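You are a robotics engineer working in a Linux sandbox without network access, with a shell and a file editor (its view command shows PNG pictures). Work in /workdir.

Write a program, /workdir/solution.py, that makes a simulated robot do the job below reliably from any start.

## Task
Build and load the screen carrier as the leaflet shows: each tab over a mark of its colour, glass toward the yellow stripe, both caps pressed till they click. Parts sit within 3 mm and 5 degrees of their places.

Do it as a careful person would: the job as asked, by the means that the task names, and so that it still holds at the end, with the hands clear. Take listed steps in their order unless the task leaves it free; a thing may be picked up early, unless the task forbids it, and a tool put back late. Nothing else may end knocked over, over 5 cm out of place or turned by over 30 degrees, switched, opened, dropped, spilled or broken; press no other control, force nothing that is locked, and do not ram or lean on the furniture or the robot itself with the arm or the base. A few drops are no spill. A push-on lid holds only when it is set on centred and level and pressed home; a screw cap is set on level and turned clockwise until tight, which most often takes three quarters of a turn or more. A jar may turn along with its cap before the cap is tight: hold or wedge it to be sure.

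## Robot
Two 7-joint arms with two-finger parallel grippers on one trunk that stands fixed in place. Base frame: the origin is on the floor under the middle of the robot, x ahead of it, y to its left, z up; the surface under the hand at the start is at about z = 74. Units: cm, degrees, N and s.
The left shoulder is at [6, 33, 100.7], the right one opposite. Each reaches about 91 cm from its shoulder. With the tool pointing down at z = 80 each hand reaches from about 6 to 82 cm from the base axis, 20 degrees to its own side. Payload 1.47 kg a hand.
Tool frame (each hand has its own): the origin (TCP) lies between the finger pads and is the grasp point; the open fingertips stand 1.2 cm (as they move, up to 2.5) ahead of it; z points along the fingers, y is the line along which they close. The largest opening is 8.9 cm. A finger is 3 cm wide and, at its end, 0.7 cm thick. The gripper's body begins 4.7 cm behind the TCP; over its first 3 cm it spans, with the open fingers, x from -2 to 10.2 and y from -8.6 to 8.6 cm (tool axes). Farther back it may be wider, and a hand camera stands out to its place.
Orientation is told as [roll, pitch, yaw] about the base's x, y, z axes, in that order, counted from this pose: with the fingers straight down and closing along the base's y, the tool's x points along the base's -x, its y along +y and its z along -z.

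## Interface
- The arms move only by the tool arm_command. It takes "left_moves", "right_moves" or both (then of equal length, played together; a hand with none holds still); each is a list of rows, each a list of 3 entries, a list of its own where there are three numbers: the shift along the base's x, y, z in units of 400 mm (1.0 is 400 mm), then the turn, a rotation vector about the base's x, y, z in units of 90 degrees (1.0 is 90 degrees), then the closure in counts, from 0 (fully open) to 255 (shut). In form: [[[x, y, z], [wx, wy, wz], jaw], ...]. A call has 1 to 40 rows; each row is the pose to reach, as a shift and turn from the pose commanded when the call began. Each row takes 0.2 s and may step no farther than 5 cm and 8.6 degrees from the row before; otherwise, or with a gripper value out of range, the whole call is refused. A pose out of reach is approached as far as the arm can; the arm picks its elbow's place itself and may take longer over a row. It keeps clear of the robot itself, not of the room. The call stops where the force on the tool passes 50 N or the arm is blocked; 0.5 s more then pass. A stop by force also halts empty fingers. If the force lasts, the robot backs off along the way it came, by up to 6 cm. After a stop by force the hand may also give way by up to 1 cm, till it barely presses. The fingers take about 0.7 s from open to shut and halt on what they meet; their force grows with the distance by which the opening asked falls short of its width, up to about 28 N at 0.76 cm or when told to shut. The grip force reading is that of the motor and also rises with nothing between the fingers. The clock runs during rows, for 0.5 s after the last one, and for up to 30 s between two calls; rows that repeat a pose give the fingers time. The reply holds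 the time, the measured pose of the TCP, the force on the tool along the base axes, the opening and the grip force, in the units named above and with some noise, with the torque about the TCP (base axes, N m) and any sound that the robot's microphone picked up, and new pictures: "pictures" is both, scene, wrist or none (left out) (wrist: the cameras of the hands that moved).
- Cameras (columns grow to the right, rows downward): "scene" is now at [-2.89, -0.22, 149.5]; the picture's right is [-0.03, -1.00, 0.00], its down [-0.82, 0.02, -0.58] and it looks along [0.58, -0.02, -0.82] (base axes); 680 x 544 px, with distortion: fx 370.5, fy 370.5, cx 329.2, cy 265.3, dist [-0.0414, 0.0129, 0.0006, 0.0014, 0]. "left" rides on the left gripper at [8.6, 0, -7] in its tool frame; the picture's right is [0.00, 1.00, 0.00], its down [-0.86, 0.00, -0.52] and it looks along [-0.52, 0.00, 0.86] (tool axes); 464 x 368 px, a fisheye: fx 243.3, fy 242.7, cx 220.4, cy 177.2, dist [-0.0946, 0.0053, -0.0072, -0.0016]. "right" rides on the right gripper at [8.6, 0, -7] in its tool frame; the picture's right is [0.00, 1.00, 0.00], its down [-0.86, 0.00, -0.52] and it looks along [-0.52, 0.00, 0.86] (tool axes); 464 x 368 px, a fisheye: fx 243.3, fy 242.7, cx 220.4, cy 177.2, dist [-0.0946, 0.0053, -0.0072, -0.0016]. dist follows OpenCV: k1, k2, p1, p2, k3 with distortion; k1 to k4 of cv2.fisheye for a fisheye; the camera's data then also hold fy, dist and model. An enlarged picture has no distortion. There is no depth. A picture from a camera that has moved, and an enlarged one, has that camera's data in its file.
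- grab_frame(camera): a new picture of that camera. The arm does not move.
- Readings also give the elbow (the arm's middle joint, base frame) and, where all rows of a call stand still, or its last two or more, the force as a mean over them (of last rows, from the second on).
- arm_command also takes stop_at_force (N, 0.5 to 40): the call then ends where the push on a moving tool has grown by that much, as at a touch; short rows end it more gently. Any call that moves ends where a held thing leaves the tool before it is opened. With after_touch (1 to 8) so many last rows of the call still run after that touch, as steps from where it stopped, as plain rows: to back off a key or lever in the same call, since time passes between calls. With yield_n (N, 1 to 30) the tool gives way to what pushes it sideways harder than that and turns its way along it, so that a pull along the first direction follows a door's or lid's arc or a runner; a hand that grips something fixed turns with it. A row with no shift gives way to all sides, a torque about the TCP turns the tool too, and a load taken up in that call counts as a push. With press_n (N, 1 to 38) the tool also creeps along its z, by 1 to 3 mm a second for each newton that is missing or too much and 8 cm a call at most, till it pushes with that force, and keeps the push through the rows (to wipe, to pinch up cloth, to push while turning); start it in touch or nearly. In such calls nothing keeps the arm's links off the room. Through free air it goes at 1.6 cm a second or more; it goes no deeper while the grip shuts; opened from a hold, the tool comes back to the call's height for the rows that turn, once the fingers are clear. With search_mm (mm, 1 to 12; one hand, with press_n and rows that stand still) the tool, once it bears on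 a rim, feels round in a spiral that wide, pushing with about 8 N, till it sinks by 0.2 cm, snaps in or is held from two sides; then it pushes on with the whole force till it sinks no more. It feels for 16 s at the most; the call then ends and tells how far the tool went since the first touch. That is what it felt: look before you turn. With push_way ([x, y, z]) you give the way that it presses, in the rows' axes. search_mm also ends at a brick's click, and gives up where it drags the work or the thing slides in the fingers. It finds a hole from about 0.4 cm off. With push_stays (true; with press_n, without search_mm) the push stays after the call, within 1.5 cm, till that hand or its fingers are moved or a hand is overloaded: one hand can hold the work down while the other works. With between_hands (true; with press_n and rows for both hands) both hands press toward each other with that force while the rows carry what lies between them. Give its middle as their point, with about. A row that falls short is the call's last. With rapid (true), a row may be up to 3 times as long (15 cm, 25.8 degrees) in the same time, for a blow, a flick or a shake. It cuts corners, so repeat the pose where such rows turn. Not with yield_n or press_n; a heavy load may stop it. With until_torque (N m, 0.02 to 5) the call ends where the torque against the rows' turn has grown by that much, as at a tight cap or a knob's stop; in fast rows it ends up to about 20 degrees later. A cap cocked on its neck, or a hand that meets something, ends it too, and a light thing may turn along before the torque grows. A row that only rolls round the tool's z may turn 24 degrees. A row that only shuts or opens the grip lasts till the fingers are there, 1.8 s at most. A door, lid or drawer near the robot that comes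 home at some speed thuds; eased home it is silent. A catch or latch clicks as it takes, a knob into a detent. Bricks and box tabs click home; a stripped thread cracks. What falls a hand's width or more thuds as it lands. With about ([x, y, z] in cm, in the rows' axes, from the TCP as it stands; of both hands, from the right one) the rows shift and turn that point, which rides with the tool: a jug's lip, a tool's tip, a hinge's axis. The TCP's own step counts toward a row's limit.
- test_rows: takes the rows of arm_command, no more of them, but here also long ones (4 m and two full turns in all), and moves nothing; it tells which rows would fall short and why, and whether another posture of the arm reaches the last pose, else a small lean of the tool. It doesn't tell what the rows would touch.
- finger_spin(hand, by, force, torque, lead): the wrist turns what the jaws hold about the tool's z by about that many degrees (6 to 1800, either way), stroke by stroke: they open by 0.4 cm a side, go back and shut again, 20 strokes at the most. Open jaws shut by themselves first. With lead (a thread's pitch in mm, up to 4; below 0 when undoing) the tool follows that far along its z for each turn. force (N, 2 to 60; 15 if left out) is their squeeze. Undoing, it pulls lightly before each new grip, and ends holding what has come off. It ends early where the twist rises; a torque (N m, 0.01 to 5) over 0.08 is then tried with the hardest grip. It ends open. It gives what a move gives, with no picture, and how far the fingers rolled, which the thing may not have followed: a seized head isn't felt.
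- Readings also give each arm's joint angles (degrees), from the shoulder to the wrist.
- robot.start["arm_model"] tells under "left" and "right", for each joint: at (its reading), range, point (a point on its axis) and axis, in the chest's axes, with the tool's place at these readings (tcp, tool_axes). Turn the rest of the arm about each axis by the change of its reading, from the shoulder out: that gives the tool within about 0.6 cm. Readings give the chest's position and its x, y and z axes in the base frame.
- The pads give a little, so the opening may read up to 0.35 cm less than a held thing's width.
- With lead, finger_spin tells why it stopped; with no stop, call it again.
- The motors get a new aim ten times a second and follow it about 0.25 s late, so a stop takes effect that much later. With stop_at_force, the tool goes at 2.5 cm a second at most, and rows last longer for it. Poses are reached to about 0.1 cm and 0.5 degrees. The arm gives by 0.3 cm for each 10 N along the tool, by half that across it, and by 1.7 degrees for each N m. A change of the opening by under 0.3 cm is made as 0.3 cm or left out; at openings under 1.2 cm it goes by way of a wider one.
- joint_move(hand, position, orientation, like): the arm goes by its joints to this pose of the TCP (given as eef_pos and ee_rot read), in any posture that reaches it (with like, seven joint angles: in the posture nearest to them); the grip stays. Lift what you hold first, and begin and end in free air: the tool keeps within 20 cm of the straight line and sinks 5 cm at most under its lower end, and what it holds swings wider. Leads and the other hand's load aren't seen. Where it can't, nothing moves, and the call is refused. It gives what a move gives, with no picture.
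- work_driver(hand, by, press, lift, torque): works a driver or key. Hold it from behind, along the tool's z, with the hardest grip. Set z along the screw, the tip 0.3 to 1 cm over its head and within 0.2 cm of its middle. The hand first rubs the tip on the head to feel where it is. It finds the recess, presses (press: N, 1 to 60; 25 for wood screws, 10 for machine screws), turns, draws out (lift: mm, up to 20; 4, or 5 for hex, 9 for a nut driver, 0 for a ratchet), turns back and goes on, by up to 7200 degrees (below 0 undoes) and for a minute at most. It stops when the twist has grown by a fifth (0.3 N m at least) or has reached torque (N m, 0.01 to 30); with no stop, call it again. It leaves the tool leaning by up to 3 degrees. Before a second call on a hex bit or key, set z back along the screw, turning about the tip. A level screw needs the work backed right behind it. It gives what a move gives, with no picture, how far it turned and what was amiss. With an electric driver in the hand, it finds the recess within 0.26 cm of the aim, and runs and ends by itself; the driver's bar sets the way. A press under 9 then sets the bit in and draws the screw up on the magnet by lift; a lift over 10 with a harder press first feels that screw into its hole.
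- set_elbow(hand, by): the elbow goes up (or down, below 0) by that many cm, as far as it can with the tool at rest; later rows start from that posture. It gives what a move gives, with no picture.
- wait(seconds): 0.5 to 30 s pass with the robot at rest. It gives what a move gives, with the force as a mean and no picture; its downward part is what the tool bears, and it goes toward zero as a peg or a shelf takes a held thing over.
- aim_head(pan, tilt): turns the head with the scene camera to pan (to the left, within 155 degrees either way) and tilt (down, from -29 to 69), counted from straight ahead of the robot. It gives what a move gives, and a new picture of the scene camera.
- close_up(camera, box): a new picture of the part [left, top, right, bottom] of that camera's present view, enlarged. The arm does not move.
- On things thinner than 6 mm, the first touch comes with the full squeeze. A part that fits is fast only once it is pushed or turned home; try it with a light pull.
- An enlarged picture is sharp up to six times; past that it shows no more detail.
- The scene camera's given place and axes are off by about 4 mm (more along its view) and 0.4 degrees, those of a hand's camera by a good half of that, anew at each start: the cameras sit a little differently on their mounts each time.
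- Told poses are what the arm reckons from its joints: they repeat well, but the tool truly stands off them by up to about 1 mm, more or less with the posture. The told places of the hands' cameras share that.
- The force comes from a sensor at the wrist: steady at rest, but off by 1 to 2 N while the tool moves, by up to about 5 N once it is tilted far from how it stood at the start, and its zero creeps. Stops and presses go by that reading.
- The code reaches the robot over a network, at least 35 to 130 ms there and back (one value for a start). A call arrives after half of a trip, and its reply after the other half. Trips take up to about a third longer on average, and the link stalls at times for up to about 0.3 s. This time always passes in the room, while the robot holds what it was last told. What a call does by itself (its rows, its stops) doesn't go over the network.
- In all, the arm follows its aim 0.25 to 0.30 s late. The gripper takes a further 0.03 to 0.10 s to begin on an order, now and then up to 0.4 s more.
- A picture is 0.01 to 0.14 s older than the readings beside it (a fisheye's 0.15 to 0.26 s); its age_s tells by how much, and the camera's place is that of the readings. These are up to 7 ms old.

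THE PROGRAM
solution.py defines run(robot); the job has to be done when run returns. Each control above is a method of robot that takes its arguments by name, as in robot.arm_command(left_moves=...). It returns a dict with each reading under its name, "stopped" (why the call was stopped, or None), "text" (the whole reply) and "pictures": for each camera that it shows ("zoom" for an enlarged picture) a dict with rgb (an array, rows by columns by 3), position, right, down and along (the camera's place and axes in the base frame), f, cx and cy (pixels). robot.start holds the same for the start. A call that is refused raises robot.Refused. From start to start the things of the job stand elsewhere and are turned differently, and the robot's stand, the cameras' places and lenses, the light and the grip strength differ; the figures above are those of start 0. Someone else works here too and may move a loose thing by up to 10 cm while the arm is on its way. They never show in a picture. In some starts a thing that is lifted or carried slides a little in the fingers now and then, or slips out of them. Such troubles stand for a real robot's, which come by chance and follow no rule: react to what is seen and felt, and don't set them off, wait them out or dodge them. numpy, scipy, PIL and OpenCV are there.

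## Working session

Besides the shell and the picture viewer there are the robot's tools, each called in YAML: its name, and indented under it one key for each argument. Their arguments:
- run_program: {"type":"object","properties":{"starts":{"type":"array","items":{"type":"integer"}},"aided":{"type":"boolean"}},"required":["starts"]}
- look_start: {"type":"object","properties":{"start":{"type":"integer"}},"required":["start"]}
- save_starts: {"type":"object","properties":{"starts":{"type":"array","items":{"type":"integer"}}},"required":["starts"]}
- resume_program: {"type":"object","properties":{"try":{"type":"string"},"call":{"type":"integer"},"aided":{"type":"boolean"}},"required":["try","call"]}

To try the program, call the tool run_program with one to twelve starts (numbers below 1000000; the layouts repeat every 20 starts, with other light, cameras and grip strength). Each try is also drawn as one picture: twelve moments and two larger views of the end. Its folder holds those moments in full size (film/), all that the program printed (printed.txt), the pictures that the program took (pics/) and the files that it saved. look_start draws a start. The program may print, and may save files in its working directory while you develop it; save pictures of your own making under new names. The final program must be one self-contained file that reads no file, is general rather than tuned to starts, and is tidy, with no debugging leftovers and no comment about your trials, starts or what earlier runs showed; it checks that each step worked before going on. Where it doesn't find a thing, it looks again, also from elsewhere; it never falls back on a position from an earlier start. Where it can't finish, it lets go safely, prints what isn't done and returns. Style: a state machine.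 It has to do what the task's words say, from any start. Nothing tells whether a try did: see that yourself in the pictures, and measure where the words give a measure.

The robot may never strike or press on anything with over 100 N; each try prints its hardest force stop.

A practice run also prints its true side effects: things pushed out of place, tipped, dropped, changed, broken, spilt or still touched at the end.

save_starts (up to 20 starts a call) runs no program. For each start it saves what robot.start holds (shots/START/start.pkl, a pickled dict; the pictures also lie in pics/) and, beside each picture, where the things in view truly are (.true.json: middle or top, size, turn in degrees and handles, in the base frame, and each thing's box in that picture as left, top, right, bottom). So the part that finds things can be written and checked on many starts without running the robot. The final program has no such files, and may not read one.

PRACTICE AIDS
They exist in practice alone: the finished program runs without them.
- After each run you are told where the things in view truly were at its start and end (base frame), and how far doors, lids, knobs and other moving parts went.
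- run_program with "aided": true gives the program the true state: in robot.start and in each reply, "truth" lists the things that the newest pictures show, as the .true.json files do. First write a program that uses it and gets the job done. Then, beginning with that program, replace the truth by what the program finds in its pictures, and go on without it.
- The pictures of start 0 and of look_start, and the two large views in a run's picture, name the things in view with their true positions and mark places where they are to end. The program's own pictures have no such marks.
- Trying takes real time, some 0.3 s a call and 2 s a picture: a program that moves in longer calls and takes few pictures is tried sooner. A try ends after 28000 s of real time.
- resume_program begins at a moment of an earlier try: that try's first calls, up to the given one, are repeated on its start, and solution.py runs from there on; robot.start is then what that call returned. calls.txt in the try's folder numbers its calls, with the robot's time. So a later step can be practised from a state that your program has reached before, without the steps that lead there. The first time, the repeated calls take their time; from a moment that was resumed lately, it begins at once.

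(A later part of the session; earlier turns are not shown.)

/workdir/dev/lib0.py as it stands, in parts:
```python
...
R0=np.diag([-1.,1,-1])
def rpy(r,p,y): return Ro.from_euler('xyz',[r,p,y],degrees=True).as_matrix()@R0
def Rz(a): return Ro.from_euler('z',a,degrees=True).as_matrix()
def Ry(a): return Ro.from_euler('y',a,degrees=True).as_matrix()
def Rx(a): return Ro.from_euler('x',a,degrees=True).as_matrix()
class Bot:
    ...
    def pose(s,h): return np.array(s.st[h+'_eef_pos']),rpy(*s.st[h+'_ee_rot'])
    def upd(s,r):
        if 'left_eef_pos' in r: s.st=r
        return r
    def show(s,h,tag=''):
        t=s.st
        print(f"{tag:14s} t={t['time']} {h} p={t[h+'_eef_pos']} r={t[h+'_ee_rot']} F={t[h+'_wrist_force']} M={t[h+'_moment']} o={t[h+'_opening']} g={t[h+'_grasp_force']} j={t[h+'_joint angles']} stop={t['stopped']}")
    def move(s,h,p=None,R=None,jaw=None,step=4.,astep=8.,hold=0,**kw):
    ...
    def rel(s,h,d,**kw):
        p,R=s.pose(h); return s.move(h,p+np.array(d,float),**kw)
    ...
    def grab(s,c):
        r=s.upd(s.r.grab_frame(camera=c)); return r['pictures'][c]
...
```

View /workdir/view/a.png

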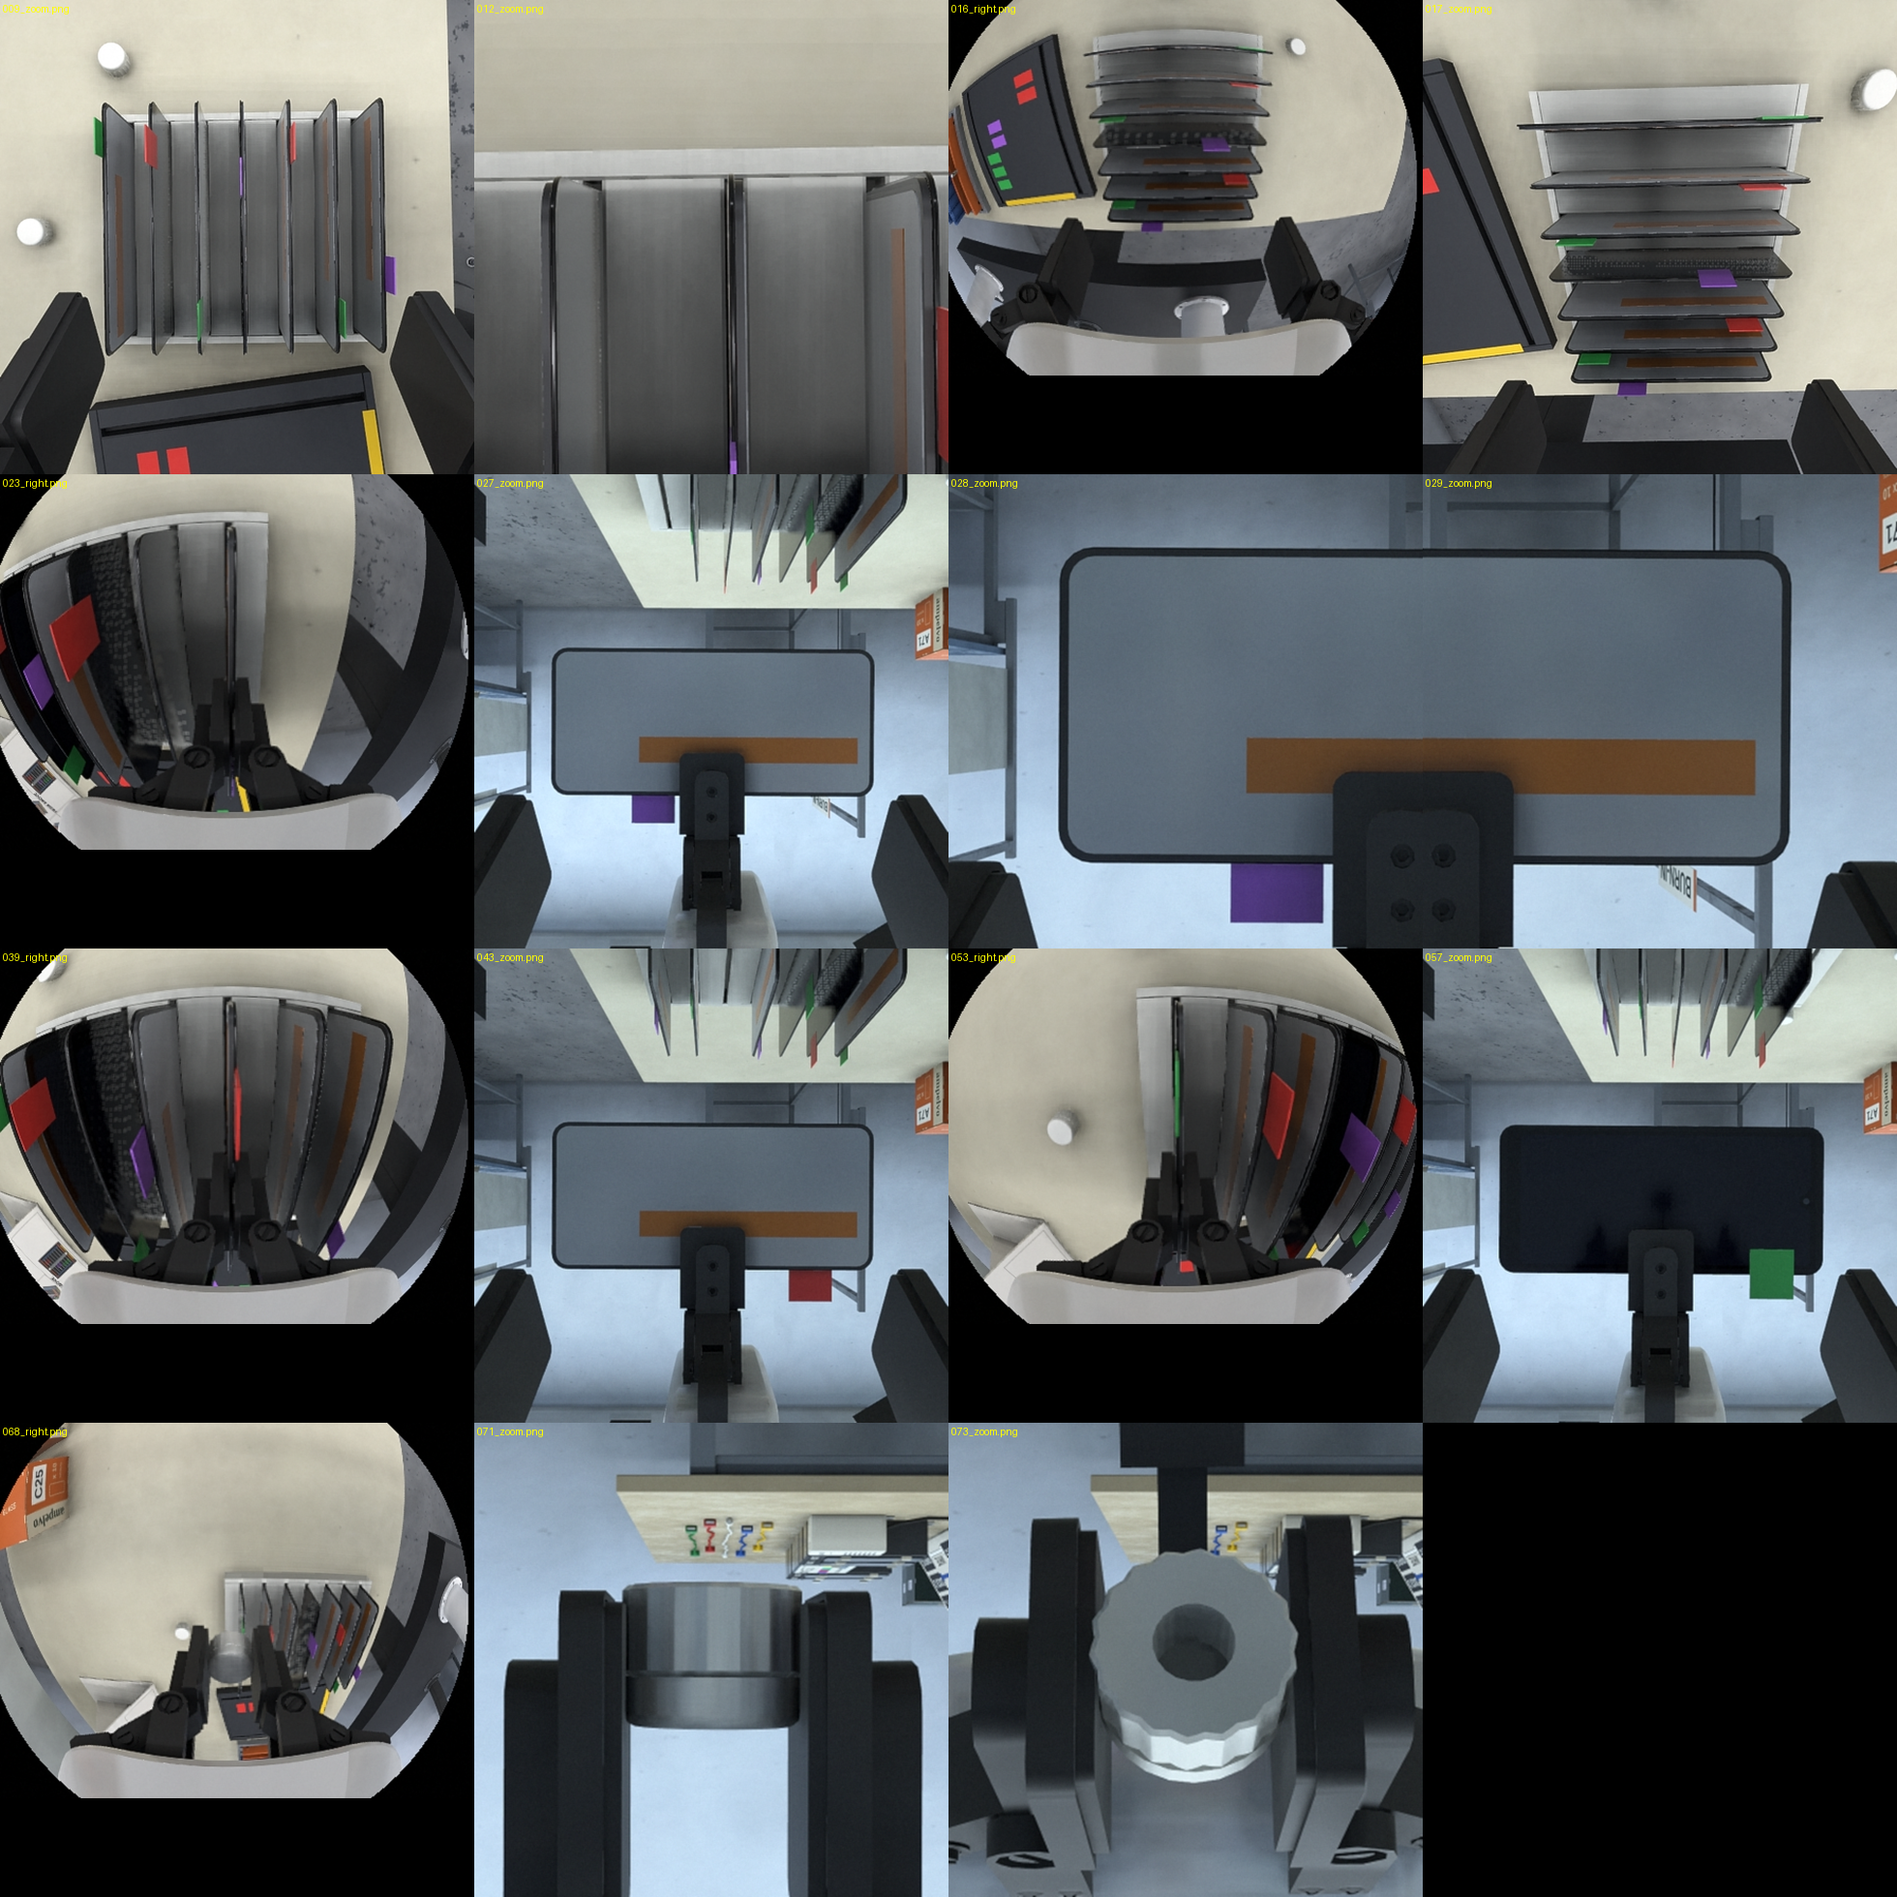

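```bash
cd /workdir; grep -A17 "^10 " view/truth.txt | cut -c1-110; cat > dev/e5.py <<'E'
def run(robot):
    b=Bot(robot)
    h='left'
    b.move('right',[40,-50,105],rpy(0,0,20))
    b.move(h,[55,10,100],rpy(0,0,97),jaw=60)
    b.move(h,[65,3,80],hold=1); b.show(h,'above')
    b.move(h,[65,3,75],step=1,stop_at_force=3); b.show(h,'touch')
    b.move(h,hold=5,press_n=12); b.show(h,'press')
    for k in range(3):
        b.rel(h,[-3,0,0],step=.4,press_n=12); b.show(h,'drag')
    b.rel(h,[0,0,15]); b.grab(h)
    print([t for t in b.grab.__self__.st['truth'] if 'base' in t['name']])
    # small corrections
    p,R=b.pose(h)
    for d in [[0,0,0],[.05,0,0],[.05,0,0],[.05,0,0],[-.05,0,0],[-.05,0,0],[-.05,0,0],[0,.1,0],[0,-.1,0],[0,0,-.5],[0,0,-.5],[0,0,-.5]]:
        b.upd(robot.arm_command(left_moves=[[[v/40 for v in d],[0,0,0],60]]*2)); b.show(h,str(d))
    for a in [.2,.2,.2,-.2,-.2,-.2]:
        b.upd(robot.arm_command(left_moves=[[[0,0,0],[0,0,a/90],60]]*2)); b.show(h,str(a))
    b.move(h,[45,40,105],rpy(0,0,90))
    h='right'
    b.move(h,[55,-24,100],rpy(0,0,98),jaw=205)
    T=[t for t in robot.start['truth'] if 'tabbed' in t['name']]
    t=min(T,key=lambda t:t['centre'][0]); x,y,_=t['centre']
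    b.move(h,[x,y,90],hold=1); b.move(h,[x,y,81],step=1.5,hold=1); b.move(h,jaw=255,hold=2); b.show(h,'grip')
    for k in range(4):
        b.rel(h,[-1,-.14,0],step=.4,hold=2,stop_at_force=15); b.show(h,'drag')
    b.move(h,jaw=205); b.rel(h,[0,0,12]); b.grab(h)
    print([t for t in b.st['truth'] if 'holder' in t['name'] or 'tabbed' in t['name']])
    # reach limit
    b.move(h,[70,-33,92],rpy(0,0,98))
    for x in [74,76,77,77.5,78,78.5,79]:
        b.move(h,[x,-33,90],rpy(0,0,98),hold=2); b.show(h,f'reach {x}')
    b.move(h,[60,-33,100],rpy(0,0,98))
E
cat dev/lib0.py dev/e5.py > solution.py
```

```text
10 [45.17, 10.0, 103.83] [39.87, -23.46, 108.3] [-2.3, 47.8] [0.02, -0.02, 100.69]
    carrier base [68.7, 2.7, 74.8] [21.0, 22.8, 1.6] -83.0 0 [74.0, 75.6]
    ribbed side panel [70.4, 29.5, 77.8] [1.1, 21.2, 6.6] -91.0 1 [74.5, 81.1]
    notched cross rail [70.2, 22.2, 77.3] [20.0, 0.8, 5.6] -1.0 0 [74.5, 80.0]
    ribbed side panel [70.3, 25.7, 77.8] [1.1, 21.2, 6.6] -91.0 1 [74.5, 81.1]
    notched cross rail [70.2, 18.4, 77.3] [20.0, 0.8, 5.6] -1.0 0 [74.5, 80.0]
    keeper bar [64.6, 41.9, 74.5] [2.4, 22.0, 1.0] 95.0 0 [74.0, 75.0]
    green-tabbed screen [73.8, -22.2, 78.9] [16.4, 0.3, 8.7] -82.0 0 [74.6, 83.3]
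    green-tabbed screen [65.2, -23.4, 78.9] [16.4, 0.3, 8.7] -82.0 0 [74.6, 83.3]
    green-tabbed screen [79.6, -21.4, 78.9] [16.4, 0.3, 8.7] 98.0 0 [74.6, 83.3]
    purple-tabbed screen [62.3, -23.8, 79.0] [16.4, 0.3, 8.9] -82.0 0 [74.6, 83.5]
    purple-tabbed screen [70.9, -22.6, 79.0] [16.4, 0.3, 8.9] 98.0 0 [74.6, 83.5]
    red-tabbed screen [68.1, -23.0, 79.1] [16.4, 0.3, 9.1] -82.0 0 [74.6, 83.7]
    red-tabbed screen [76.7, -21.8, 79.1] [16.4, 0.3, 9.1] -82.0 0 [74.6, 83.7]
    locking cap [53.1, -20.0, 74.8] [2.2, 2.2, 1.7] -131.0 0 [74.0, 75.7]
    locking cap [64.2, -45.6, 74.8] [2.2, 2.2, 1.7] 26.0 0 [74.0, 75.7]
    slotted panel holder [70.3, 24.1, 74.7] [15.0, 22.6, 1.5] -91.0 0 [74.0, 75.5]
11 [39.9, 54.33, 107.57] [46.39, -34.69, 102.85] [8.4, 55.1] [-0.01, -0.02, 100.7]
```

run_program:
  starts: [10]
  aided: true

```text
start 10: the program ran to its end; ended at 60 s after 49 calls; force stops 0; side effects: none; picture: runs/008_start10/film.png
truly, at the start (base frame, cm): carrier base middle [68.7, 2.7, 74.8], turned -83.0 degrees; ribbed side panel middle [70.4, 29.5, 77.8], turned -91.0 degrees; notched cross rail middle [70.2, 22.2, 77.3], turned -1.0 degrees; ribbed side panel middle [70.3, 25.7, 77.8], turned -91.0 degrees; notched cross rail middle [70.2, 18.4, 77.3], turned -1.0 degrees; keeper bar middle [64.6, 41.9, 74.5], turned 95.0 degrees; green-tabbed screen middle [73.8, -22.2, 78.9], turned -82.0 degrees; green-tabbed screen middle [65.2, -23.4, 78.9], turned -82.0 degrees; green-tabbed screen middle [79.6, -21.4, 78.9], turned 98.0 degrees; purple-tabbed screen middle [62.3, -23.8, 79.0], turned -82.0 degrees; purple-tabbed screen middle [70.9, -22.6, 79.0], turned 98.0 degrees; red-tabbed screen middle [68.1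, -23.0, 79.1], turned -82.0 degrees; red-tabbed screen middle [76.7, -21.8, 79.1], turned -82.0 degrees; locking cap middle [53.1, -20.0, 74.8], turned -131.0 degrees; locking cap middle [64.2, -45.6, 74.8], turned 26.0 degrees; slotted panel holder middle [70.3, 24.1, 74.7], turned -91.0 degrees
truly, at the end (base frame, cm): carrier base middle [68.7, 2.7, 74.8], turned -83.0 degrees; ribbed side panel middle [70.4, 29.5, 77.8], turned -91.0 degrees; notched cross rail middle [70.2, 22.2, 77.3], turned -1.0 degrees; ribbed side panel middle [70.3, 25.7, 77.8], turned -91.0 degrees; notched cross rail middle [70.2, 18.4, 77.3], turned -1.0 degrees; keeper bar middle [64.6, 41.9, 74.5], turned 95.0 degrees; green-tabbed screen middle [73.8, -22.2, 78.9], turned -82.0 degrees; green-tabbed screen middle [65.2, -23.4, 78.9], turned -82.0 degrees; green-tabbed screen middle [79.6, -21.4, 78.9], turned 98.0 degrees; purple-tabbed screen middle [62.3, -23.8, 79.0], turned -82.0 degrees; purple-tabbed screen middle [70.9, -22.6, 79.0], turned 98.0 degrees; red-tabbed screen middle [68.1, -23.0, 79.1], turned -82.0 degrees; red-tabbed screen middle [76.7, -21.8, 79.1], turned -82.0 degrees; locking cap middle [53.1, -20.0, 74.8], turned -131.0 degrees; locking cap middle [64.2, -45.6, 74.8], turned 26.0 degrees; slotted panel holder middle [70.3, 24.1, 74.7], turned -91.0 degrees
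26.7, 117.2, -76.1, 154.0, -169.5] stop=None
[{'name': 'green-tabbed screen', 'centre': [73.8, -22.2, 78.9], 'size': [16.4, 0.3, 8.7], 'yaw': -82.0, 'tilt': 0, 'foot_top_z': [74.6, 83.3]}, {'name': 'green-tabbed screen', 'centre': [65.2, -23.4, 78.9], 'size': [16.4, 0.3, 8.7], 'yaw': -82.0, 'tilt': 0, 'foot_top_z': [74.6, 83.3]}, {'name': 'green-tabbed screen', 'centre': [79.6, -21.4, 78.9], 'size': [16.4, 0.3, 8.7], 'yaw': 98.0, 'tilt': 0, 'foot_top_z': [74.6, 83.3]}, {'name': 'purple-tabbed screen', 'centre': [62.3, -23.8, 79.0], 'size': [16.4, 0.3, 8.9], 'yaw': -82.0, 'tilt': 0, 'foot_top_z': [74.6, 83.5]}, {'name': 'purple-tabbed screen', 'centre': [70.9, -22.6, 79.0], 'size': [16.4, 0.3, 8.9], 'yaw': 98.0, 'tilt': 0, 'foot_top_z': [74.6, 83.5]}, {'name': 'red-tabbed screen', 'centre': [68.1, -23.0, 79.1], 'size': [16.4, 0.3, 9.1], 'yaw': -82.0, 'tilt': 0, 'foot_top_z': [74.6, 83.7]}, {'name': 'red-tabbed screen', 'centre': [76.7, -21.8, 79.1], 'size': [16.4, 0.3, 9.1], 'yaw': -82.0, 'tilt': 0, 'foot_top_z': [74.6, 83.7]}, {'name': 'slotted panel holder', 'centre': [70.3, 24.1, 74.7], 'size': [15.0, 22.6, 1.5], 'yaw': -91.0, 'tilt': 0, 'foot_top_z': [74.0, 75.5]}]
reach 74       t=54.3 right p=[44.29, -39.47, 113.09] r=[0.0, 0.1, 54.6] F=[0.2, 0.0, -0.2] M=[0.0, 0.03, 0.0] o=1.67 g=0.2 j=[132.9, -89.3, -24.1, 96.0, -74.9, 155.1, -175.5] stop=None
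reach 76       t=55.1 right p=[44.29, -39.47, 113.09] r=[0.0, 0.1, 54.6] F=[0.1, 0.1, -0.2] M=[-0.01, 0.03, 0.0] o=1.67 g=0.0 j=[132.9, -89.2, -24.1, 96.0, -74.9, 155.1, -175.5] stop=None
reach 77       t=55.8 right p=[44.29, -39.47, 113.09] r=[0.0, 0.1, 54.6] F=[0.1, 0.2, -0.1] M=[-0.02, 0.02, 0.0] o=1.67 g=0.0 j=[132.9, -89.2, -24.1, 96.0, -74.9, 155.1, -175.5] stop=None
reach 77.5     t=56.6 right p=[44.29, -39.47, 113.09] r=[0.0, 0.1, 54.6] F=[0.0, 0.1, -0.2] M=[-0.02, 0.0, 0.0] o=1.67 g=0.1 j=[132.9, -89.2, -24.1, 96.0, -74.9, 155.1, -175.5] stop=None
reach 78       t=57.4 right p=[44.29, -39.47, 113.09] r=[0.0, 0.1, 54.6] F=[0.0, 0.2, -0.3] M=[-0.03, 0.01, 0.0] o=1.67 g=0.0 j=[132.9, -89.2, -24.1, 96.0, -74.9, 155.1, -175.5] stop=None
reach 78.5     t=58.1 right p=[44.29, -39.47, 113.09] r=[0.0, 0.1, 54.6] F=[0.2, 0.0, -0.1] M=[-0.01, 0.04, 0.0] o=1.67 g=0.1 j=[132.9, -89.2, -24.1, 96.0, -74.9, 155.1, -175.5] stop=None
reach 79       t=58.9 right p=[44.29, -39.47, 113.09] r=[0.0, 0.1, 54.6] F=[0.1, 0.1, -0.1] M=[-0.01, 0.02, 0.0] o=1.67 g=0.1 j=[132.9, -89.2, -24.1, 96.0, -74.9, 155.1, -175.5] stop=None
```

```bash
cd /workdir; cat runs/008*/printed.txt | cut -c1-1500
```

```text
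above          t=7.1 left p=[64.9, 3.05, 79.85] r=[0.3, -0.3, 96.7] F=[0.2, 0.2, -0.2] M=[-0.03, 0.02, 0.0] o=6.8 g=0.0 j=[26.6, 48.6, 0.6, 73.3, -0.6, 58.5, -56.0] stop=None
touch          t=9.1 left p=[65.04, 3.02, 77.51] r=[0.0, -0.2, 96.8] F=[0.1, 0.3, 1.2] M=[0.04, -0.06, 0.01] o=6.8 g=0.4 j=[27.7, 50.8, -1.2, 73.5, 1.0, 55.8, -56.8] stop=stopped in row 4 (left hand): the force on the tool changed by as much as was asked; the commanded pose now lies on the row's line, as far along as the tool got
press          t=11.4 left p=[65.2, 2.98, 77.4] r=[-0.2, 0.1, 97.0] F=[-1.7, 1.9, 9.9] M=[0.15, 0.07, -0.01] o=7.04 g=3.2 j=[27.7, 51.1, -1.1, 73.4, 1.0, 55.3, -56.6] stop=None
drag           t=12.1 left p=[65.1, 2.94, 77.52] r=[-0.1, 0.0, 96.9] F=[-0.6, 0.3, -0.1] M=[-0.04, -0.1, 0.0] o=6.8 g=0.4 j=[27.7, 50.9, -1.0, 73.5, 0.9, 55.6, -56.6] stop=stopped in row 1 (left hand): the held thing left the tool; the commanded pose is now the measured one
drag           t=14.8 left p=[62.5, 2.76, 77.64] r=[-0.7, 0.1, 96.8] F=[-3.6, 1.5, 17.0] M=[0.13, 0.26, -0.03] o=6.07 g=2.4 j=[28.9, 45.6, -0.9, 82.8, 0.4, 51.0, -55.2] stop=None
drag           t=17.2 left p=[59.92, 2.75, 77.38] r=[-1.7, 0.4, 96.9] F=[1.1, 0.9, 12.8] M=[0.28, -0.51, 0.04] o=6.84 g=1.7 j=[30.2, 40.8, -0.9, 92.0, -0.2, 45.5, -53.5] stop=None
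[{'name': 'carrier base', 'centre': [68.7, 2.7, 74.8], 'size': [21.0, 22.8, 1.6], 'yaw': -83.0, 'tilt': 0, 'foot_top_z': [74.0, 75.6]}]
[0, 0, 0]      t=19.7 left p=[59.15, 2.92, 91.12] r=[-0.2, -0.1, 96.8] F=[-0.4, 0.1, -0.2] M=[0.0, -0.05, -0.01] o=6.8 g=0.0 j=[29.3, 29.9, 0.4, 85.4, -0.4, 64.5, -53.4] stop=None
[0.05, 0, 0]   t=20.7 left p=[59.27, 2.95, 91.13] r=[-0.2, -0.1, 96.8] F=[-0.3, -0.1, 0.0] M=[0.01, -0.04, 0.0] o=6.8 g=0.2 j=[29.2, 30.1, 0.4, 85.1, -0.4, 64.6, -53.4] stop=None
[0.05, 0, 0]   t=21.7 left p=[59.26, 2.95, 91.13] r=[-0.2, -0.1, 96.8] F=[0.1, -0.1, 0.0] M=[0.01, 0.01, 0.0] o=6.8 g=0.2 j=[29.2, 30.1, 0.4, 85.2, -0.4, 64.6, -53.4] stop=None
[0.05, 0, 0]   t=22.7 left p=[59.37, 2.95, 91.11] r=[-0.2, -0.1, 96.8] F=[-0.1, -0.3, -0.3] M=[0.04, -0.02, 0.0] o=6.8 g=0.0 j=[29.2, 30.3, 0.4, 84.8, -0.4, 64.8, -53.5] stop=None
[-0.05, 0, 0]  t=23.6 left p=[59.26, 2.94, 91.15] r=[-0.2, -0.1, 96.8] F=[-0.1, 0.1, -0.1] M=[-0.01, -0.02, 0.0] o=6.8 g=0.0 j=[29.2, 30.1, 0.4, 85.2, -0.4, 64.6, -53.4] stop=None
[-0.05, 0, 0]  t=24.6 left p=[59.26, 2.94, 91.13] r=[-0.2, -0.1, 96.8] F=[0.0, -0.1, -0.2] M=[0.01, -0.01, 0.0] o=6.8 g=0.0 j=[29.2, 30.1, 0.4, 85.1, -0.4, 64.6, -53.4] stop=None
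[-0.05, 0, 0]  t=25.6 left p=[59.16, 2.94, 91.15] r=[-0.2, -0.1, 96.8] F=[-0.1, -0.1, -0.6] M=[0.02, -0.01, 0.0] o=6.8 g=0.1 j=[29.3, 29.9, 0.4, 85.5, -0.4, 64.5, -53.4] stop=None
[0, 0.1, 0]    t=26.5 left p=[59.17, 3.04, 91.11] r=[-0.2, -0.1, 96.8] F=[0.1, 0.1, -0.2] M=[-0.02, 0.02, 0.0] o=6.8 g=0.1 j=[29.2, 29.8, 0.4, 85.6, -0.4, 64.5, -53.5] stop=None
[0, -0.1, 0]   t=27.5 left p=[59.15, 2.94, 91.16] r=[-0.2, -0.1, 96.8] F=[-0.1, 0.0, -0.1] M=[0.0, -0.02, -0.01] o=6.8 g=0.0 j=[29.3, 29.9, 0.4, 85.4, -0.4, 64.6, -53.4] stop=None
[0, 0, -0.5]   t=28.5 left p=[59.16, 2.92, 90.6] r=[-0.1, -0.1, 96.8] F=[-0.5, -0.1, -0.2] M=[0.02, -0.07, -0.01] o=6.8 g=0.1 j=[29.2, 30.3, 0.4, 85.8, -0.4, 63.8, -53.4] stop=None
[0, 0, -0.5]   t=29.4 left p=[59.18, 2.9, 90.17] r=[-0.2, -0.1, 96.8] F=[-0.2, -0.1, 0.2] M=[0.01, -0.02, -0.01] o=6.8 g=0.0 j=[29.2, 30.5, 0.5, 86.2, -0.5, 63.2, -53.3] stop=None
[0, 0, -0.5]   t=30.4 left p=[59.17, 2.9, 89.67] r=[-0.2, -0.1, 96.8] F=[0.2, 0.0, 0.4] M=[0.01, 0.03, -0.01] o=6.8 g=0.0 j=[29.2, 30.7, 0.5, 86.6, -0.5, 62.5, -53.3] stop=None
0.2            t=31.4 left p=[59.17, 2.9, 89.67] r=[-0.2, -0.1, 96.8] F=[0.0, 0.1, 0.1] M=[-0.02, -0.01, 0.0] o=6.8 g=0.1 j=[29.2, 30.7, 0.5, 86.6, -0.5, 62.5, -53.3] stop=None
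0.2            t=32.3 left p=[59.17, 2.9, 89.66] r=[-0.2, -0.1, 97.3] F=[0.1, 0.1, 0.3] M=[-0.02, 0.02, 0.0] o=6.8 g=0.0 j=[29.3, 30.7, 0.4, 86.6, -0.4, 62.5, -52.9] stop=None
0.2            t=33.3 left p=[59.17, 2.9, 89.66] r=[-0.2, -0.1, 97.3] F=[0.1, 0.2, 0.2] M=[-0.03, 0.02, 0.0] o=6.8 g=0.1 j=[29.3, 30.7, 0.4, 86.6, -0.4, 62.5, -52.9] stop=None
-0.2           t=34.3 left p=[59.17, 2.9, 89.66] r=[-0.2, -0.1, 97.3] F=[0.0, 0.0, 0.2] M=[-0.01, -0.01, 0.0] o=6.8 g=0.1 j=[29.3, 30.7, 0.4, 86.6, -0.4, 62.5, -52.9] stop=None
-0.2           t=35.2 left p=[59.17, 2.9, 89.66] r=[-0.2, -0.1, 97.3] F=[0.1, 0.2, 0.2] M=[-0.04, 0.01, 0.0] o=6.8 g=0.0 j=[29.3, 30.7, 0.4, 86.6, -0.4, 62.5, -52.9] stop=None
-0.2           t=36.2 left p=[59.17, 2.9, 89.66] r=[-0.2, -0.1, 96.8] F=[0.0, 0.0, 0.2] M=[-0.01, 0.0, 0.0] o=6.8 g=0.0 j=[29.2, 30.7, 0.5, 86.6, -0.5, 62.5, -53.3] stop=None
grip           t=44.3 right p=[46.18, -39.42, 102.84] r=[-0.1, 0.1, 51.2] F=[0.0, -0.1, 0.0] M=[0.01, 0.0, 0.0] o=0.0 g=23.2 j=[133.3, -107.9, -25.9, 111.5, -86.3, 155.5, -175.3] stop=None
drag           t=45.9 right p=[45.2, -39.61, 102.8] r=[0.0, 0.1, 51.2] F=[0.0, 0.2, 0.1] M=[-0.03, 0.01, 0.0] o=0.0 g=22.9 j=[129.8, -107.2, -28.0, 113.0, -82.6, 153.2, -174.2] stop=None
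drag           t=47.4 right p=[44.17, -39.71, 102.81] r=[0.0, 0.1, 51.2] F=[0.2, 0.1, -0.2] M=[-0.02, 0.04, 0.0] o=0.0 g=22.2 j=[129.0, -107.6, -27.5, 114.4, -80.4, 153.5, -172.6] stop=None
drag           t=49.0 right p=[43.21, -39.84, 102.82] r=[0.0, 0.1, 51.2] F=[0.2, -0.3, -0.1] M=[0.04, 0.04, 0.0] o=0.0 g=22.3 j=[128.2, -108.0, -27.1, 115.7, -78.4, 153.8, -171.1] stop=None
drag           t=50.6 right p=[42.15, -40.03, 102.81] r=[0.0, 0.1, 51.2] F=[0.1, 0.1, -0.3] M=[-0.01, 0.03, 0.0] o=0.0 g=23.0 j=[127.2, -108.4, -26.7, 117.2, -76.1, 154.0, -169.5] stop=None
[{'name': 'green-tabbed screen', 'centre': [73.8, -22.2, 78.9], 'size': [16.4, 0.3, 8.7], 'yaw': -82.0, 'tilt': 0, 'foot_top_z': [74.6, 83.3]}, {'name': 'green-tabbed screen', 'centre': [65.2, -23.4, 78.9], 'size': [16.4, 0.3, 8.7], 'yaw': -82.0, 'tilt': 0, 'foot_top_z': [74.6, 83.3]}, {'name': 'green-tabbed screen', 'centre': [79.6, -21.4, 78.9], 'size': [16.4, 0.3, 8.7], 'yaw': 98.0, 'tilt': 0, 'foot_top_z': [74.6, 83.3]}, {'name': 'purple-tabbed screen', 'centre': [62.3, -23.8, 79.0], 'size': [16.4, 0.3, 8.9], 'yaw': -82.0, 'tilt': 0, 'foot_top_z': [74.6, 83.5]}, {'name': 'purple-tabbed screen', 'centre': [70.9, -22.6, 79.0], 'size': [16.4, 0.3, 8.9], 'yaw': 98.0, 'tilt': 0, 'foot_top_z': [74.6, 83.5]}, {'name': 'red-tabbed screen', 'centre': [68.1, -23.0, 79.1], 'size': [16.4, 0.3, 9.1], 'yaw': -82.0, 'tilt': 0, 'foot_top_z': [74.6, 83.7]}, {'name': 'red-tabbed screen', 'centre': [76.7, -21.8, 79.1], 'size': [16.4, 0.3, 9.1], 'yaw': -82.0, 'tilt': 0, 'foot_top_z': [74.6, 83.7]}, {'name': 'slotted panel holder', 'centre': [70.3, 24.1, 74.7], 'size': [15.0, 22.6, 1.5], 'yaw': -91.0, 'tilt': 0, 'foot_top_z': [74.0, 75.5]}]
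reach 74       t=54.3 right p=[44.29, -39.47, 113.09] r=[0.0, 0.1, 54.6] F=[0.2, 0.0, -0.2] M=[0.0, 0.03, 0.0] o=1.67 g=0.2 j=[132.9, -89.3, -24.1, 96.0, -74.9, 155.1, -175.5] stop=None
reach 76       t=55.1 right p=[44.29, -39.47, 113.09] r=[0.0, 0.1, 54.6] F=[0.1, 0.1, -0.2] M=[-0.01, 0.03, 0.0] o=1.67 g=0.0 j=[132.9, -89.2, -24.1, 96.0, -74.9, 155.1, -175.5] stop=None
reach 77       t=55.8 right p=[44.29, -39.47, 113.09] r=[0.0, 0.1, 54.6] F=[0.1, 0.2, -0.1] M=[-0.02, 0.02, 0.0] o=1.67 g=0.0 j=[132.9, -89.2, -24.1, 96.0, -74.9, 155.1, -175.5] stop=None
reach 77.5     t=56.6 right p=[44.29, -39.47, 113.09] r=[0.0, 0.1, 54.6] F=[0.0, 0.1, -0.2] M=[-0.02, 0.0, 0.0] o=1.67 g=0.1 j=[132.9, -89.2, -24.1, 96.0, -74.9, 155.1, -175.5] stop=None
reach 78       t=57.4 right p=[44.29, -39.47, 113.09] r=[0.0, 0.1, 54.6] F=[0.0, 0.2, -0.3] M=[-0.03, 0.01, 0.0] o=1.67 g=0.0 j=[132.9, -89.2, -24.1, 96.0, -74.9, 155.1, -175.5] stop=None
reach 78.5     t=58.1 right p=[44.29, -39.47, 113.09] r=[0.0, 0.1, 54.6] F=[0.2, 0.0, -0.1] M=[-0.01, 0.04, 0.0] o=1.67 g=0.1 j=[132.9, -89.2, -24.1, 96.0, -74.9, 155.1, -175.5] stop=None
reach 79       t=58.9 right p=[44.29, -39.47, 113.09] r=[0.0, 0.1, 54.6] F=[0.1, 0.1, -0.1] M=[-0.01, 0.02, 0.0] o=1.67 g=0.1 j=[132.9, -89.2, -24.1, 96.0, -74.9, 155.1, -175.5] stop=None
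```

```bash
cd /workdir; cat > dev/lib1.py <<'E'
SH={'left':np.array([6,33.]),'right':np.array([6,-33.])}
def eul(e): return Rz(e[2])@Ry(e[1])@Rx(e[0])@R0
class Bot2(Bot):
    def __init__(s,robot):
        Bot.__init__(s,robot); s.cmd={}
        for h in SH: s.sync(h)
    def sync(s,h):
        p=np.array(s.st[h+'_eef_pos']); e=np.array(s.st[h+'_ee_rot'],float)
        j7=s.st[h+'_joint angles'][6]; rho=j7+180 if h=='left' else 180-j7
        d=p[:2]-SH[h]; y=rho+np.degrees(np.arctan2(d[1],d[0]))
        e[2]+=360*np.round((y-e[2])/360); s.cmd[h]=(p,e)
    def go(s,h,p=None,yaw=None,pitch=None,roll=None,jaw=None,step=4.,hold=0,**kw):
        p0,e0=s.cmd[h]
        p=p0 if p is None else np.array(p,float)
        e=np.array([e0[0] if roll is None else roll,e0[1] if pitch is None else pitch,e0[2] if yaw is None else yaw],float)
        if jaw is not None: s.jaw[h]=jaw
        n=int(max(1,np.ceil(np.linalg.norm(p-p0)/step),np.ceil(np.abs(e-e0).sum()/8)))
        P=[(p0+(p-p0)*k/n,e0+(e-e0)*k/n) for k in range(1,n+1)]; P+=[P[-1]]*hold
        while P:
            m=40 if abs(e-e0).sum()<160 else 20
            C,P=P[:m],P[m:]; pa,ea=s.cmd[h]
            rows=[[[float(v) for v in (q-pa)/40],[float(v) for v in Ro.from_matrix(eul(f)@eul(ea).T).as_rotvec(degrees=True)/90],s.jaw[h]] for q,f in C]
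            r=s.upd(s.r.arm_command(**{h+'_moves':rows},**kw)); s.cmd[h]=C[-1]
            if r['stopped'] or 'press_n' in kw:
                s.sync(h); 
                if r['stopped']: break
        return r
    def by(s,h,d,**kw): return s.go(h,s.cmd[h][0]+np.array(d,float),**kw)
E
cat > dev/e6.py <<'E'
def run(robot):
    b=Bot2(robot)
    print(b.cmd)
    h='left'
    b.go('right',[40,-50,105],180,0,0); b.show('right')
    b.go(h,[52,10,100],97,0,0,jaw=60)
    b.go(h,[53,1,76.6],hold=1); b.show(h,'above')
    for k in range(2):
        b.by(h,[2.5,.3,0],step=.5,stop_at_force=15); b.show(h,'push')
    b.by(h,[-1,0,0])
    b.by(h,[0,0,15]); b.grab(h)
    print([t for t in b.st['truth'] if 'base' in t['name']])
    for d in [[0,0,-.3],[.05,0,-.3],[0,0.05,-.3],[0,0,-.5],[0,0,-1],[0,0,-2],[0,0,3],[3,3,0],[0,0,-.3]]:
        b.by(h,d,hold=0); b.show(h,str(d)); print('     err',np.round(b.pose(h)[0]-b.cmd[h][0],2),np.round(np.array(b.st[h+'_ee_rot'])-b.cmd[h][1],2))
    for a in [.2,.2,-.1]:
        b.by(h,[0,0,-.3],yaw=b.cmd[h][1][2]+a); print('     err',np.round(b.pose(h)[0]-b.cmd[h][0],2),np.round(np.array(b.st[h+'_ee_rot'])-b.cmd[h][1],2))
    b.go(h,[45,40,105],90)
    h='right'
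    b.go(h,[55,-24,100],98,jaw=205)
    T=[t for t in robot.start['truth'] if 'tabbed' in t['name']]
    t=min(T,key=lambda t:t['centre'][0]); x,y,_=t['centre']
    b.go(h,[x,y,90],hold=1); b.go(h,[x,y,81],step=1.5,hold=1); b.go(h,jaw=255,hold=2); b.show(h,'grip')
    for k in range(4):
        b.by(h,[-1,-.14,0],step=.4,hold=2,stop_at_force=12); b.show(h,'drag')
        if b.st['stopped']: break
    b.by(h,[.3,0,0])
    b.go(h,jaw=205); b.by(h,[0,0,12]); b.grab(h)
    print([(t['name'],t['centre'],t['yaw'],t['tilt']) for t in b.st['truth'] if 'holder' in t['name'] or 'tabbed' in t['name']])
    # reach limit
    b.go(h,[70,-33,92],98)
    for x in [74,76,77,77.5,78,78.5,79]:
        b.go(h,[x,-33,90],hold=2); b.show(h,f'reach {x}')
    b.go(h,[60,-33,100],98)
E
cat dev/lib0.py dev/lib1.py dev/e6.py > solution.py
```

```text
(no output)
```

run_program:
  starts: [10]
  aided: true

```text
start 10: the program ran to its end; ended at 57 s after 43 calls; force stops 0; side effects: none; picture: runs/009_start10/film.png
truly, at the start (base frame, cm): carrier base middle [68.7, 2.7, 74.8], turned -83.0 degrees; ribbed side panel middle [70.4, 29.5, 77.8], turned -91.0 degrees; notched cross rail middle [70.2, 22.2, 77.3], turned -1.0 degrees; ribbed side panel middle [70.3, 25.7, 77.8], turned -91.0 degrees; notched cross rail middle [70.2, 18.4, 77.3], turned -1.0 degrees; keeper bar middle [64.6, 41.9, 74.5], turned 95.0 degrees; green-tabbed screen middle [73.8, -22.2, 78.9], turned -82.0 degrees; green-tabbed screen middle [65.2, -23.4, 78.9], turned -82.0 degrees; green-tabbed screen middle [79.6, -21.4, 78.9], turned 98.0 degrees; purple-tabbed screen middle [62.3, -23.8, 79.0], turned -82.0 degrees; purple-tabbed screen middle [70.9, -22.6, 79.0], turned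 98.0 degrees; red-tabbed screen middle [68.1, -23.0, 79.1], turned -82.0 degrees; red-tabbed screen middle [76.7, -21.8, 79.1], turned -82.0 degrees; locking cap middle [53.1, -20.0, 74.8], turned -131.0 degrees; locking cap middle [64.2, -45.6, 74.8], turned 26.0 degrees; slotted panel holder middle [70.3, 24.1, 74.7], turned -91.0 degrees
truly, at the end (base frame, cm): carrier base middle [69.0, 2.7, 74.8], turned -83.0 degrees; ribbed side panel middle [70.4, 29.5, 77.8], turned -91.0 degrees; notched cross rail middle [70.2, 22.2, 77.3], turned -1.0 degrees; ribbed side panel middle [70.3, 25.7, 77.8], turned -91.0 degrees; notched cross rail middle [70.2, 18.4, 77.3], turned -1.0 degrees; keeper bar middle [64.6, 41.9, 74.5], turned 95.0 degrees; green-tabbed screen middle [70.3, -22.7, 78.9], turned -82.0 degrees; green-tabbed screen middle [61.7, -23.9, 78.9], turned -82.0 degrees; green-tabbed screen middle [76.1, -21.9, 78.9], turned 98.0 degrees; purple-tabbed screen middle [58.8, -24.4, 79.0], turned -82.0 degrees; purple-tabbed screen middle [67.5, -23.1, 79.0], turned 98.0 degrees; red-tabbed screen middle [64.2, -23.5, 79.1], turned -82.0 degrees; red-tabbed screen middle [72.8, -22.3, 79.1], turned -82.0 degrees; locking cap middle [53.1, -20.0, 74.8], turned -131.0 degrees; locking cap middle [64.2, -45.6, 74.8], turned 26.0 degrees; slotted screen holder middle [67.4, -23.1, 75.1], turned -82.0 degrees
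23.0, 30.9, -15.6, 103.1, 10.9, 47.4, 84.1] stop=None
drag           t=38.8 right p=[61.64, -23.88, 81.25] r=[-1.0, 0.0, 98.0] F=[5.7, 0.5, 0.4] M=[0.07, -0.27, -0.02] o=0.29 g=24.7 j=[23.5, 29.0, -15.8, 106.0, 10.7, 45.5, 84.2] stop=None
drag           t=40.4 right p=[60.69, -24.03, 81.22] r=[-1.0, 0.0, 98.1] F=[5.8, 0.8, 0.1] M=[-0.01, -0.2, 0.01] o=0.29 g=24.5 j=[24.0, 27.4, -16.0, 108.5, 10.4, 44.5, 84.3] stop=None
drag           t=42.0 right p=[59.63, -24.15, 81.26] r=[-0.9, -0.1, 98.0] F=[5.7, 0.9, 0.3] M=[0.0, -0.23, 0.01] o=0.29 g=24.6 j=[24.3, 25.7, -16.2, 111.2, 10.1, 43.5, 84.4] stop=None
drag           t=43.5 right p=[58.61, -24.29, 81.22] r=[-0.9, -0.1, 98.0] F=[5.5, 0.7, 0.0] M=[0.02, -0.23, -0.01] o=0.29 g=24.6 j=[24.8, 24.0, -16.4, 113.8, 9.8, 42.5, 84.6] stop=None
[('green-tabbed screen', [70.3, -22.7, 78.9], -82.0, 0), ('green-tabbed screen', [61.7, -23.9, 78.9], -82.0, 0), ('green-tabbed screen', [76.1, -21.9, 78.9], 98.0, 0), ('purple-tabbed screen', [58.7, -24.4, 79.0], -82.0, 0), ('purple-tabbed screen', [67.5, -23.1, 79.0], 98.0, 0), ('red-tabbed screen', [64.2, -23.5, 79.1], -82.0, 4), ('red-tabbed screen', [72.8, -22.3, 79.1], -82.0, 5), ('slotted screen holder', [67.4, -23.1, 75.1], -82.0, 0)]
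reach 74       t=49.2 right p=[74.0, -33.0, 90.0] r=[0.0, -0.1, 98.0] F=[0.0, 0.0, 0.0] M=[0.0, 0.0, 0.0] o=1.67 g=0.1 j=[9.0, 49.2, -17.0, 57.1, 13.3, 75.4, 76.3] stop=None
reach 76       t=50.4 right p=[75.99, -33.04, 90.02] r=[0.0, -0.1, 98.0] F=[0.0, 0.1, -0.1] M=[-0.01, 0.0, -0.01] o=1.67 g=0.0 j=[6.2, 57.5, -16.1, 42.0, 13.8, 81.8, 77.4] stop=None
reach 77       t=51.6 right p=[77.0, -33.06, 90.03] r=[-0.1, -0.1, 98.0] F=[0.0, 0.0, -0.2] M=[0.01, 0.01, 0.0] o=1.67 g=0.1 j=[3.2, 67.9, -16.3, 22.8, 15.2, 90.1, 79.0] stop=None
reach 77.5     t=52.4 right p=[76.95, -33.11, 89.92] r=[-0.1, 0.0, 97.9] F=[0.1, -0.2, -0.1] M=[0.01, 0.02, 0.0] o=1.67 g=0.0 j=[2.8, 65.2, -11.6, 27.4, 10.6, 87.7, 79.5] stop=None
reach 78       t=53.2 right p=[77.05, -33.0, 90.01] r=[-0.2, -0.1, 98.0] F=[0.0, 0.1, 0.2] M=[-0.03, 0.0, 0.01] o=1.67 g=0.1 j=[2.3, 67.1, -11.2, 23.9, 10.4, 89.3, 79.8] stop=None
reach 78.5     t=54.0 right p=[77.02, -33.01, 89.96] r=[-0.1, -0.1, 98.0] F=[0.1, 0.2, -0.3] M=[-0.04, 0.02, 0.0] o=1.67 g=0.1 j=[2.3, 67.2, -11.2, 23.8, 10.4, 89.3, 79.8] stop=None
reach 79       t=54.8 right p=[77.02, -33.01, 89.96] r=[-0.1, -0.1, 98.0] F=[0.1, -0.1, -0.2] M=[0.01, 0.02, 0.0] o=1.67 g=0.0 j=[2.3, 67.2, -11.2, 23.8, 10.4, 89.3, 79.8] stop=None
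```

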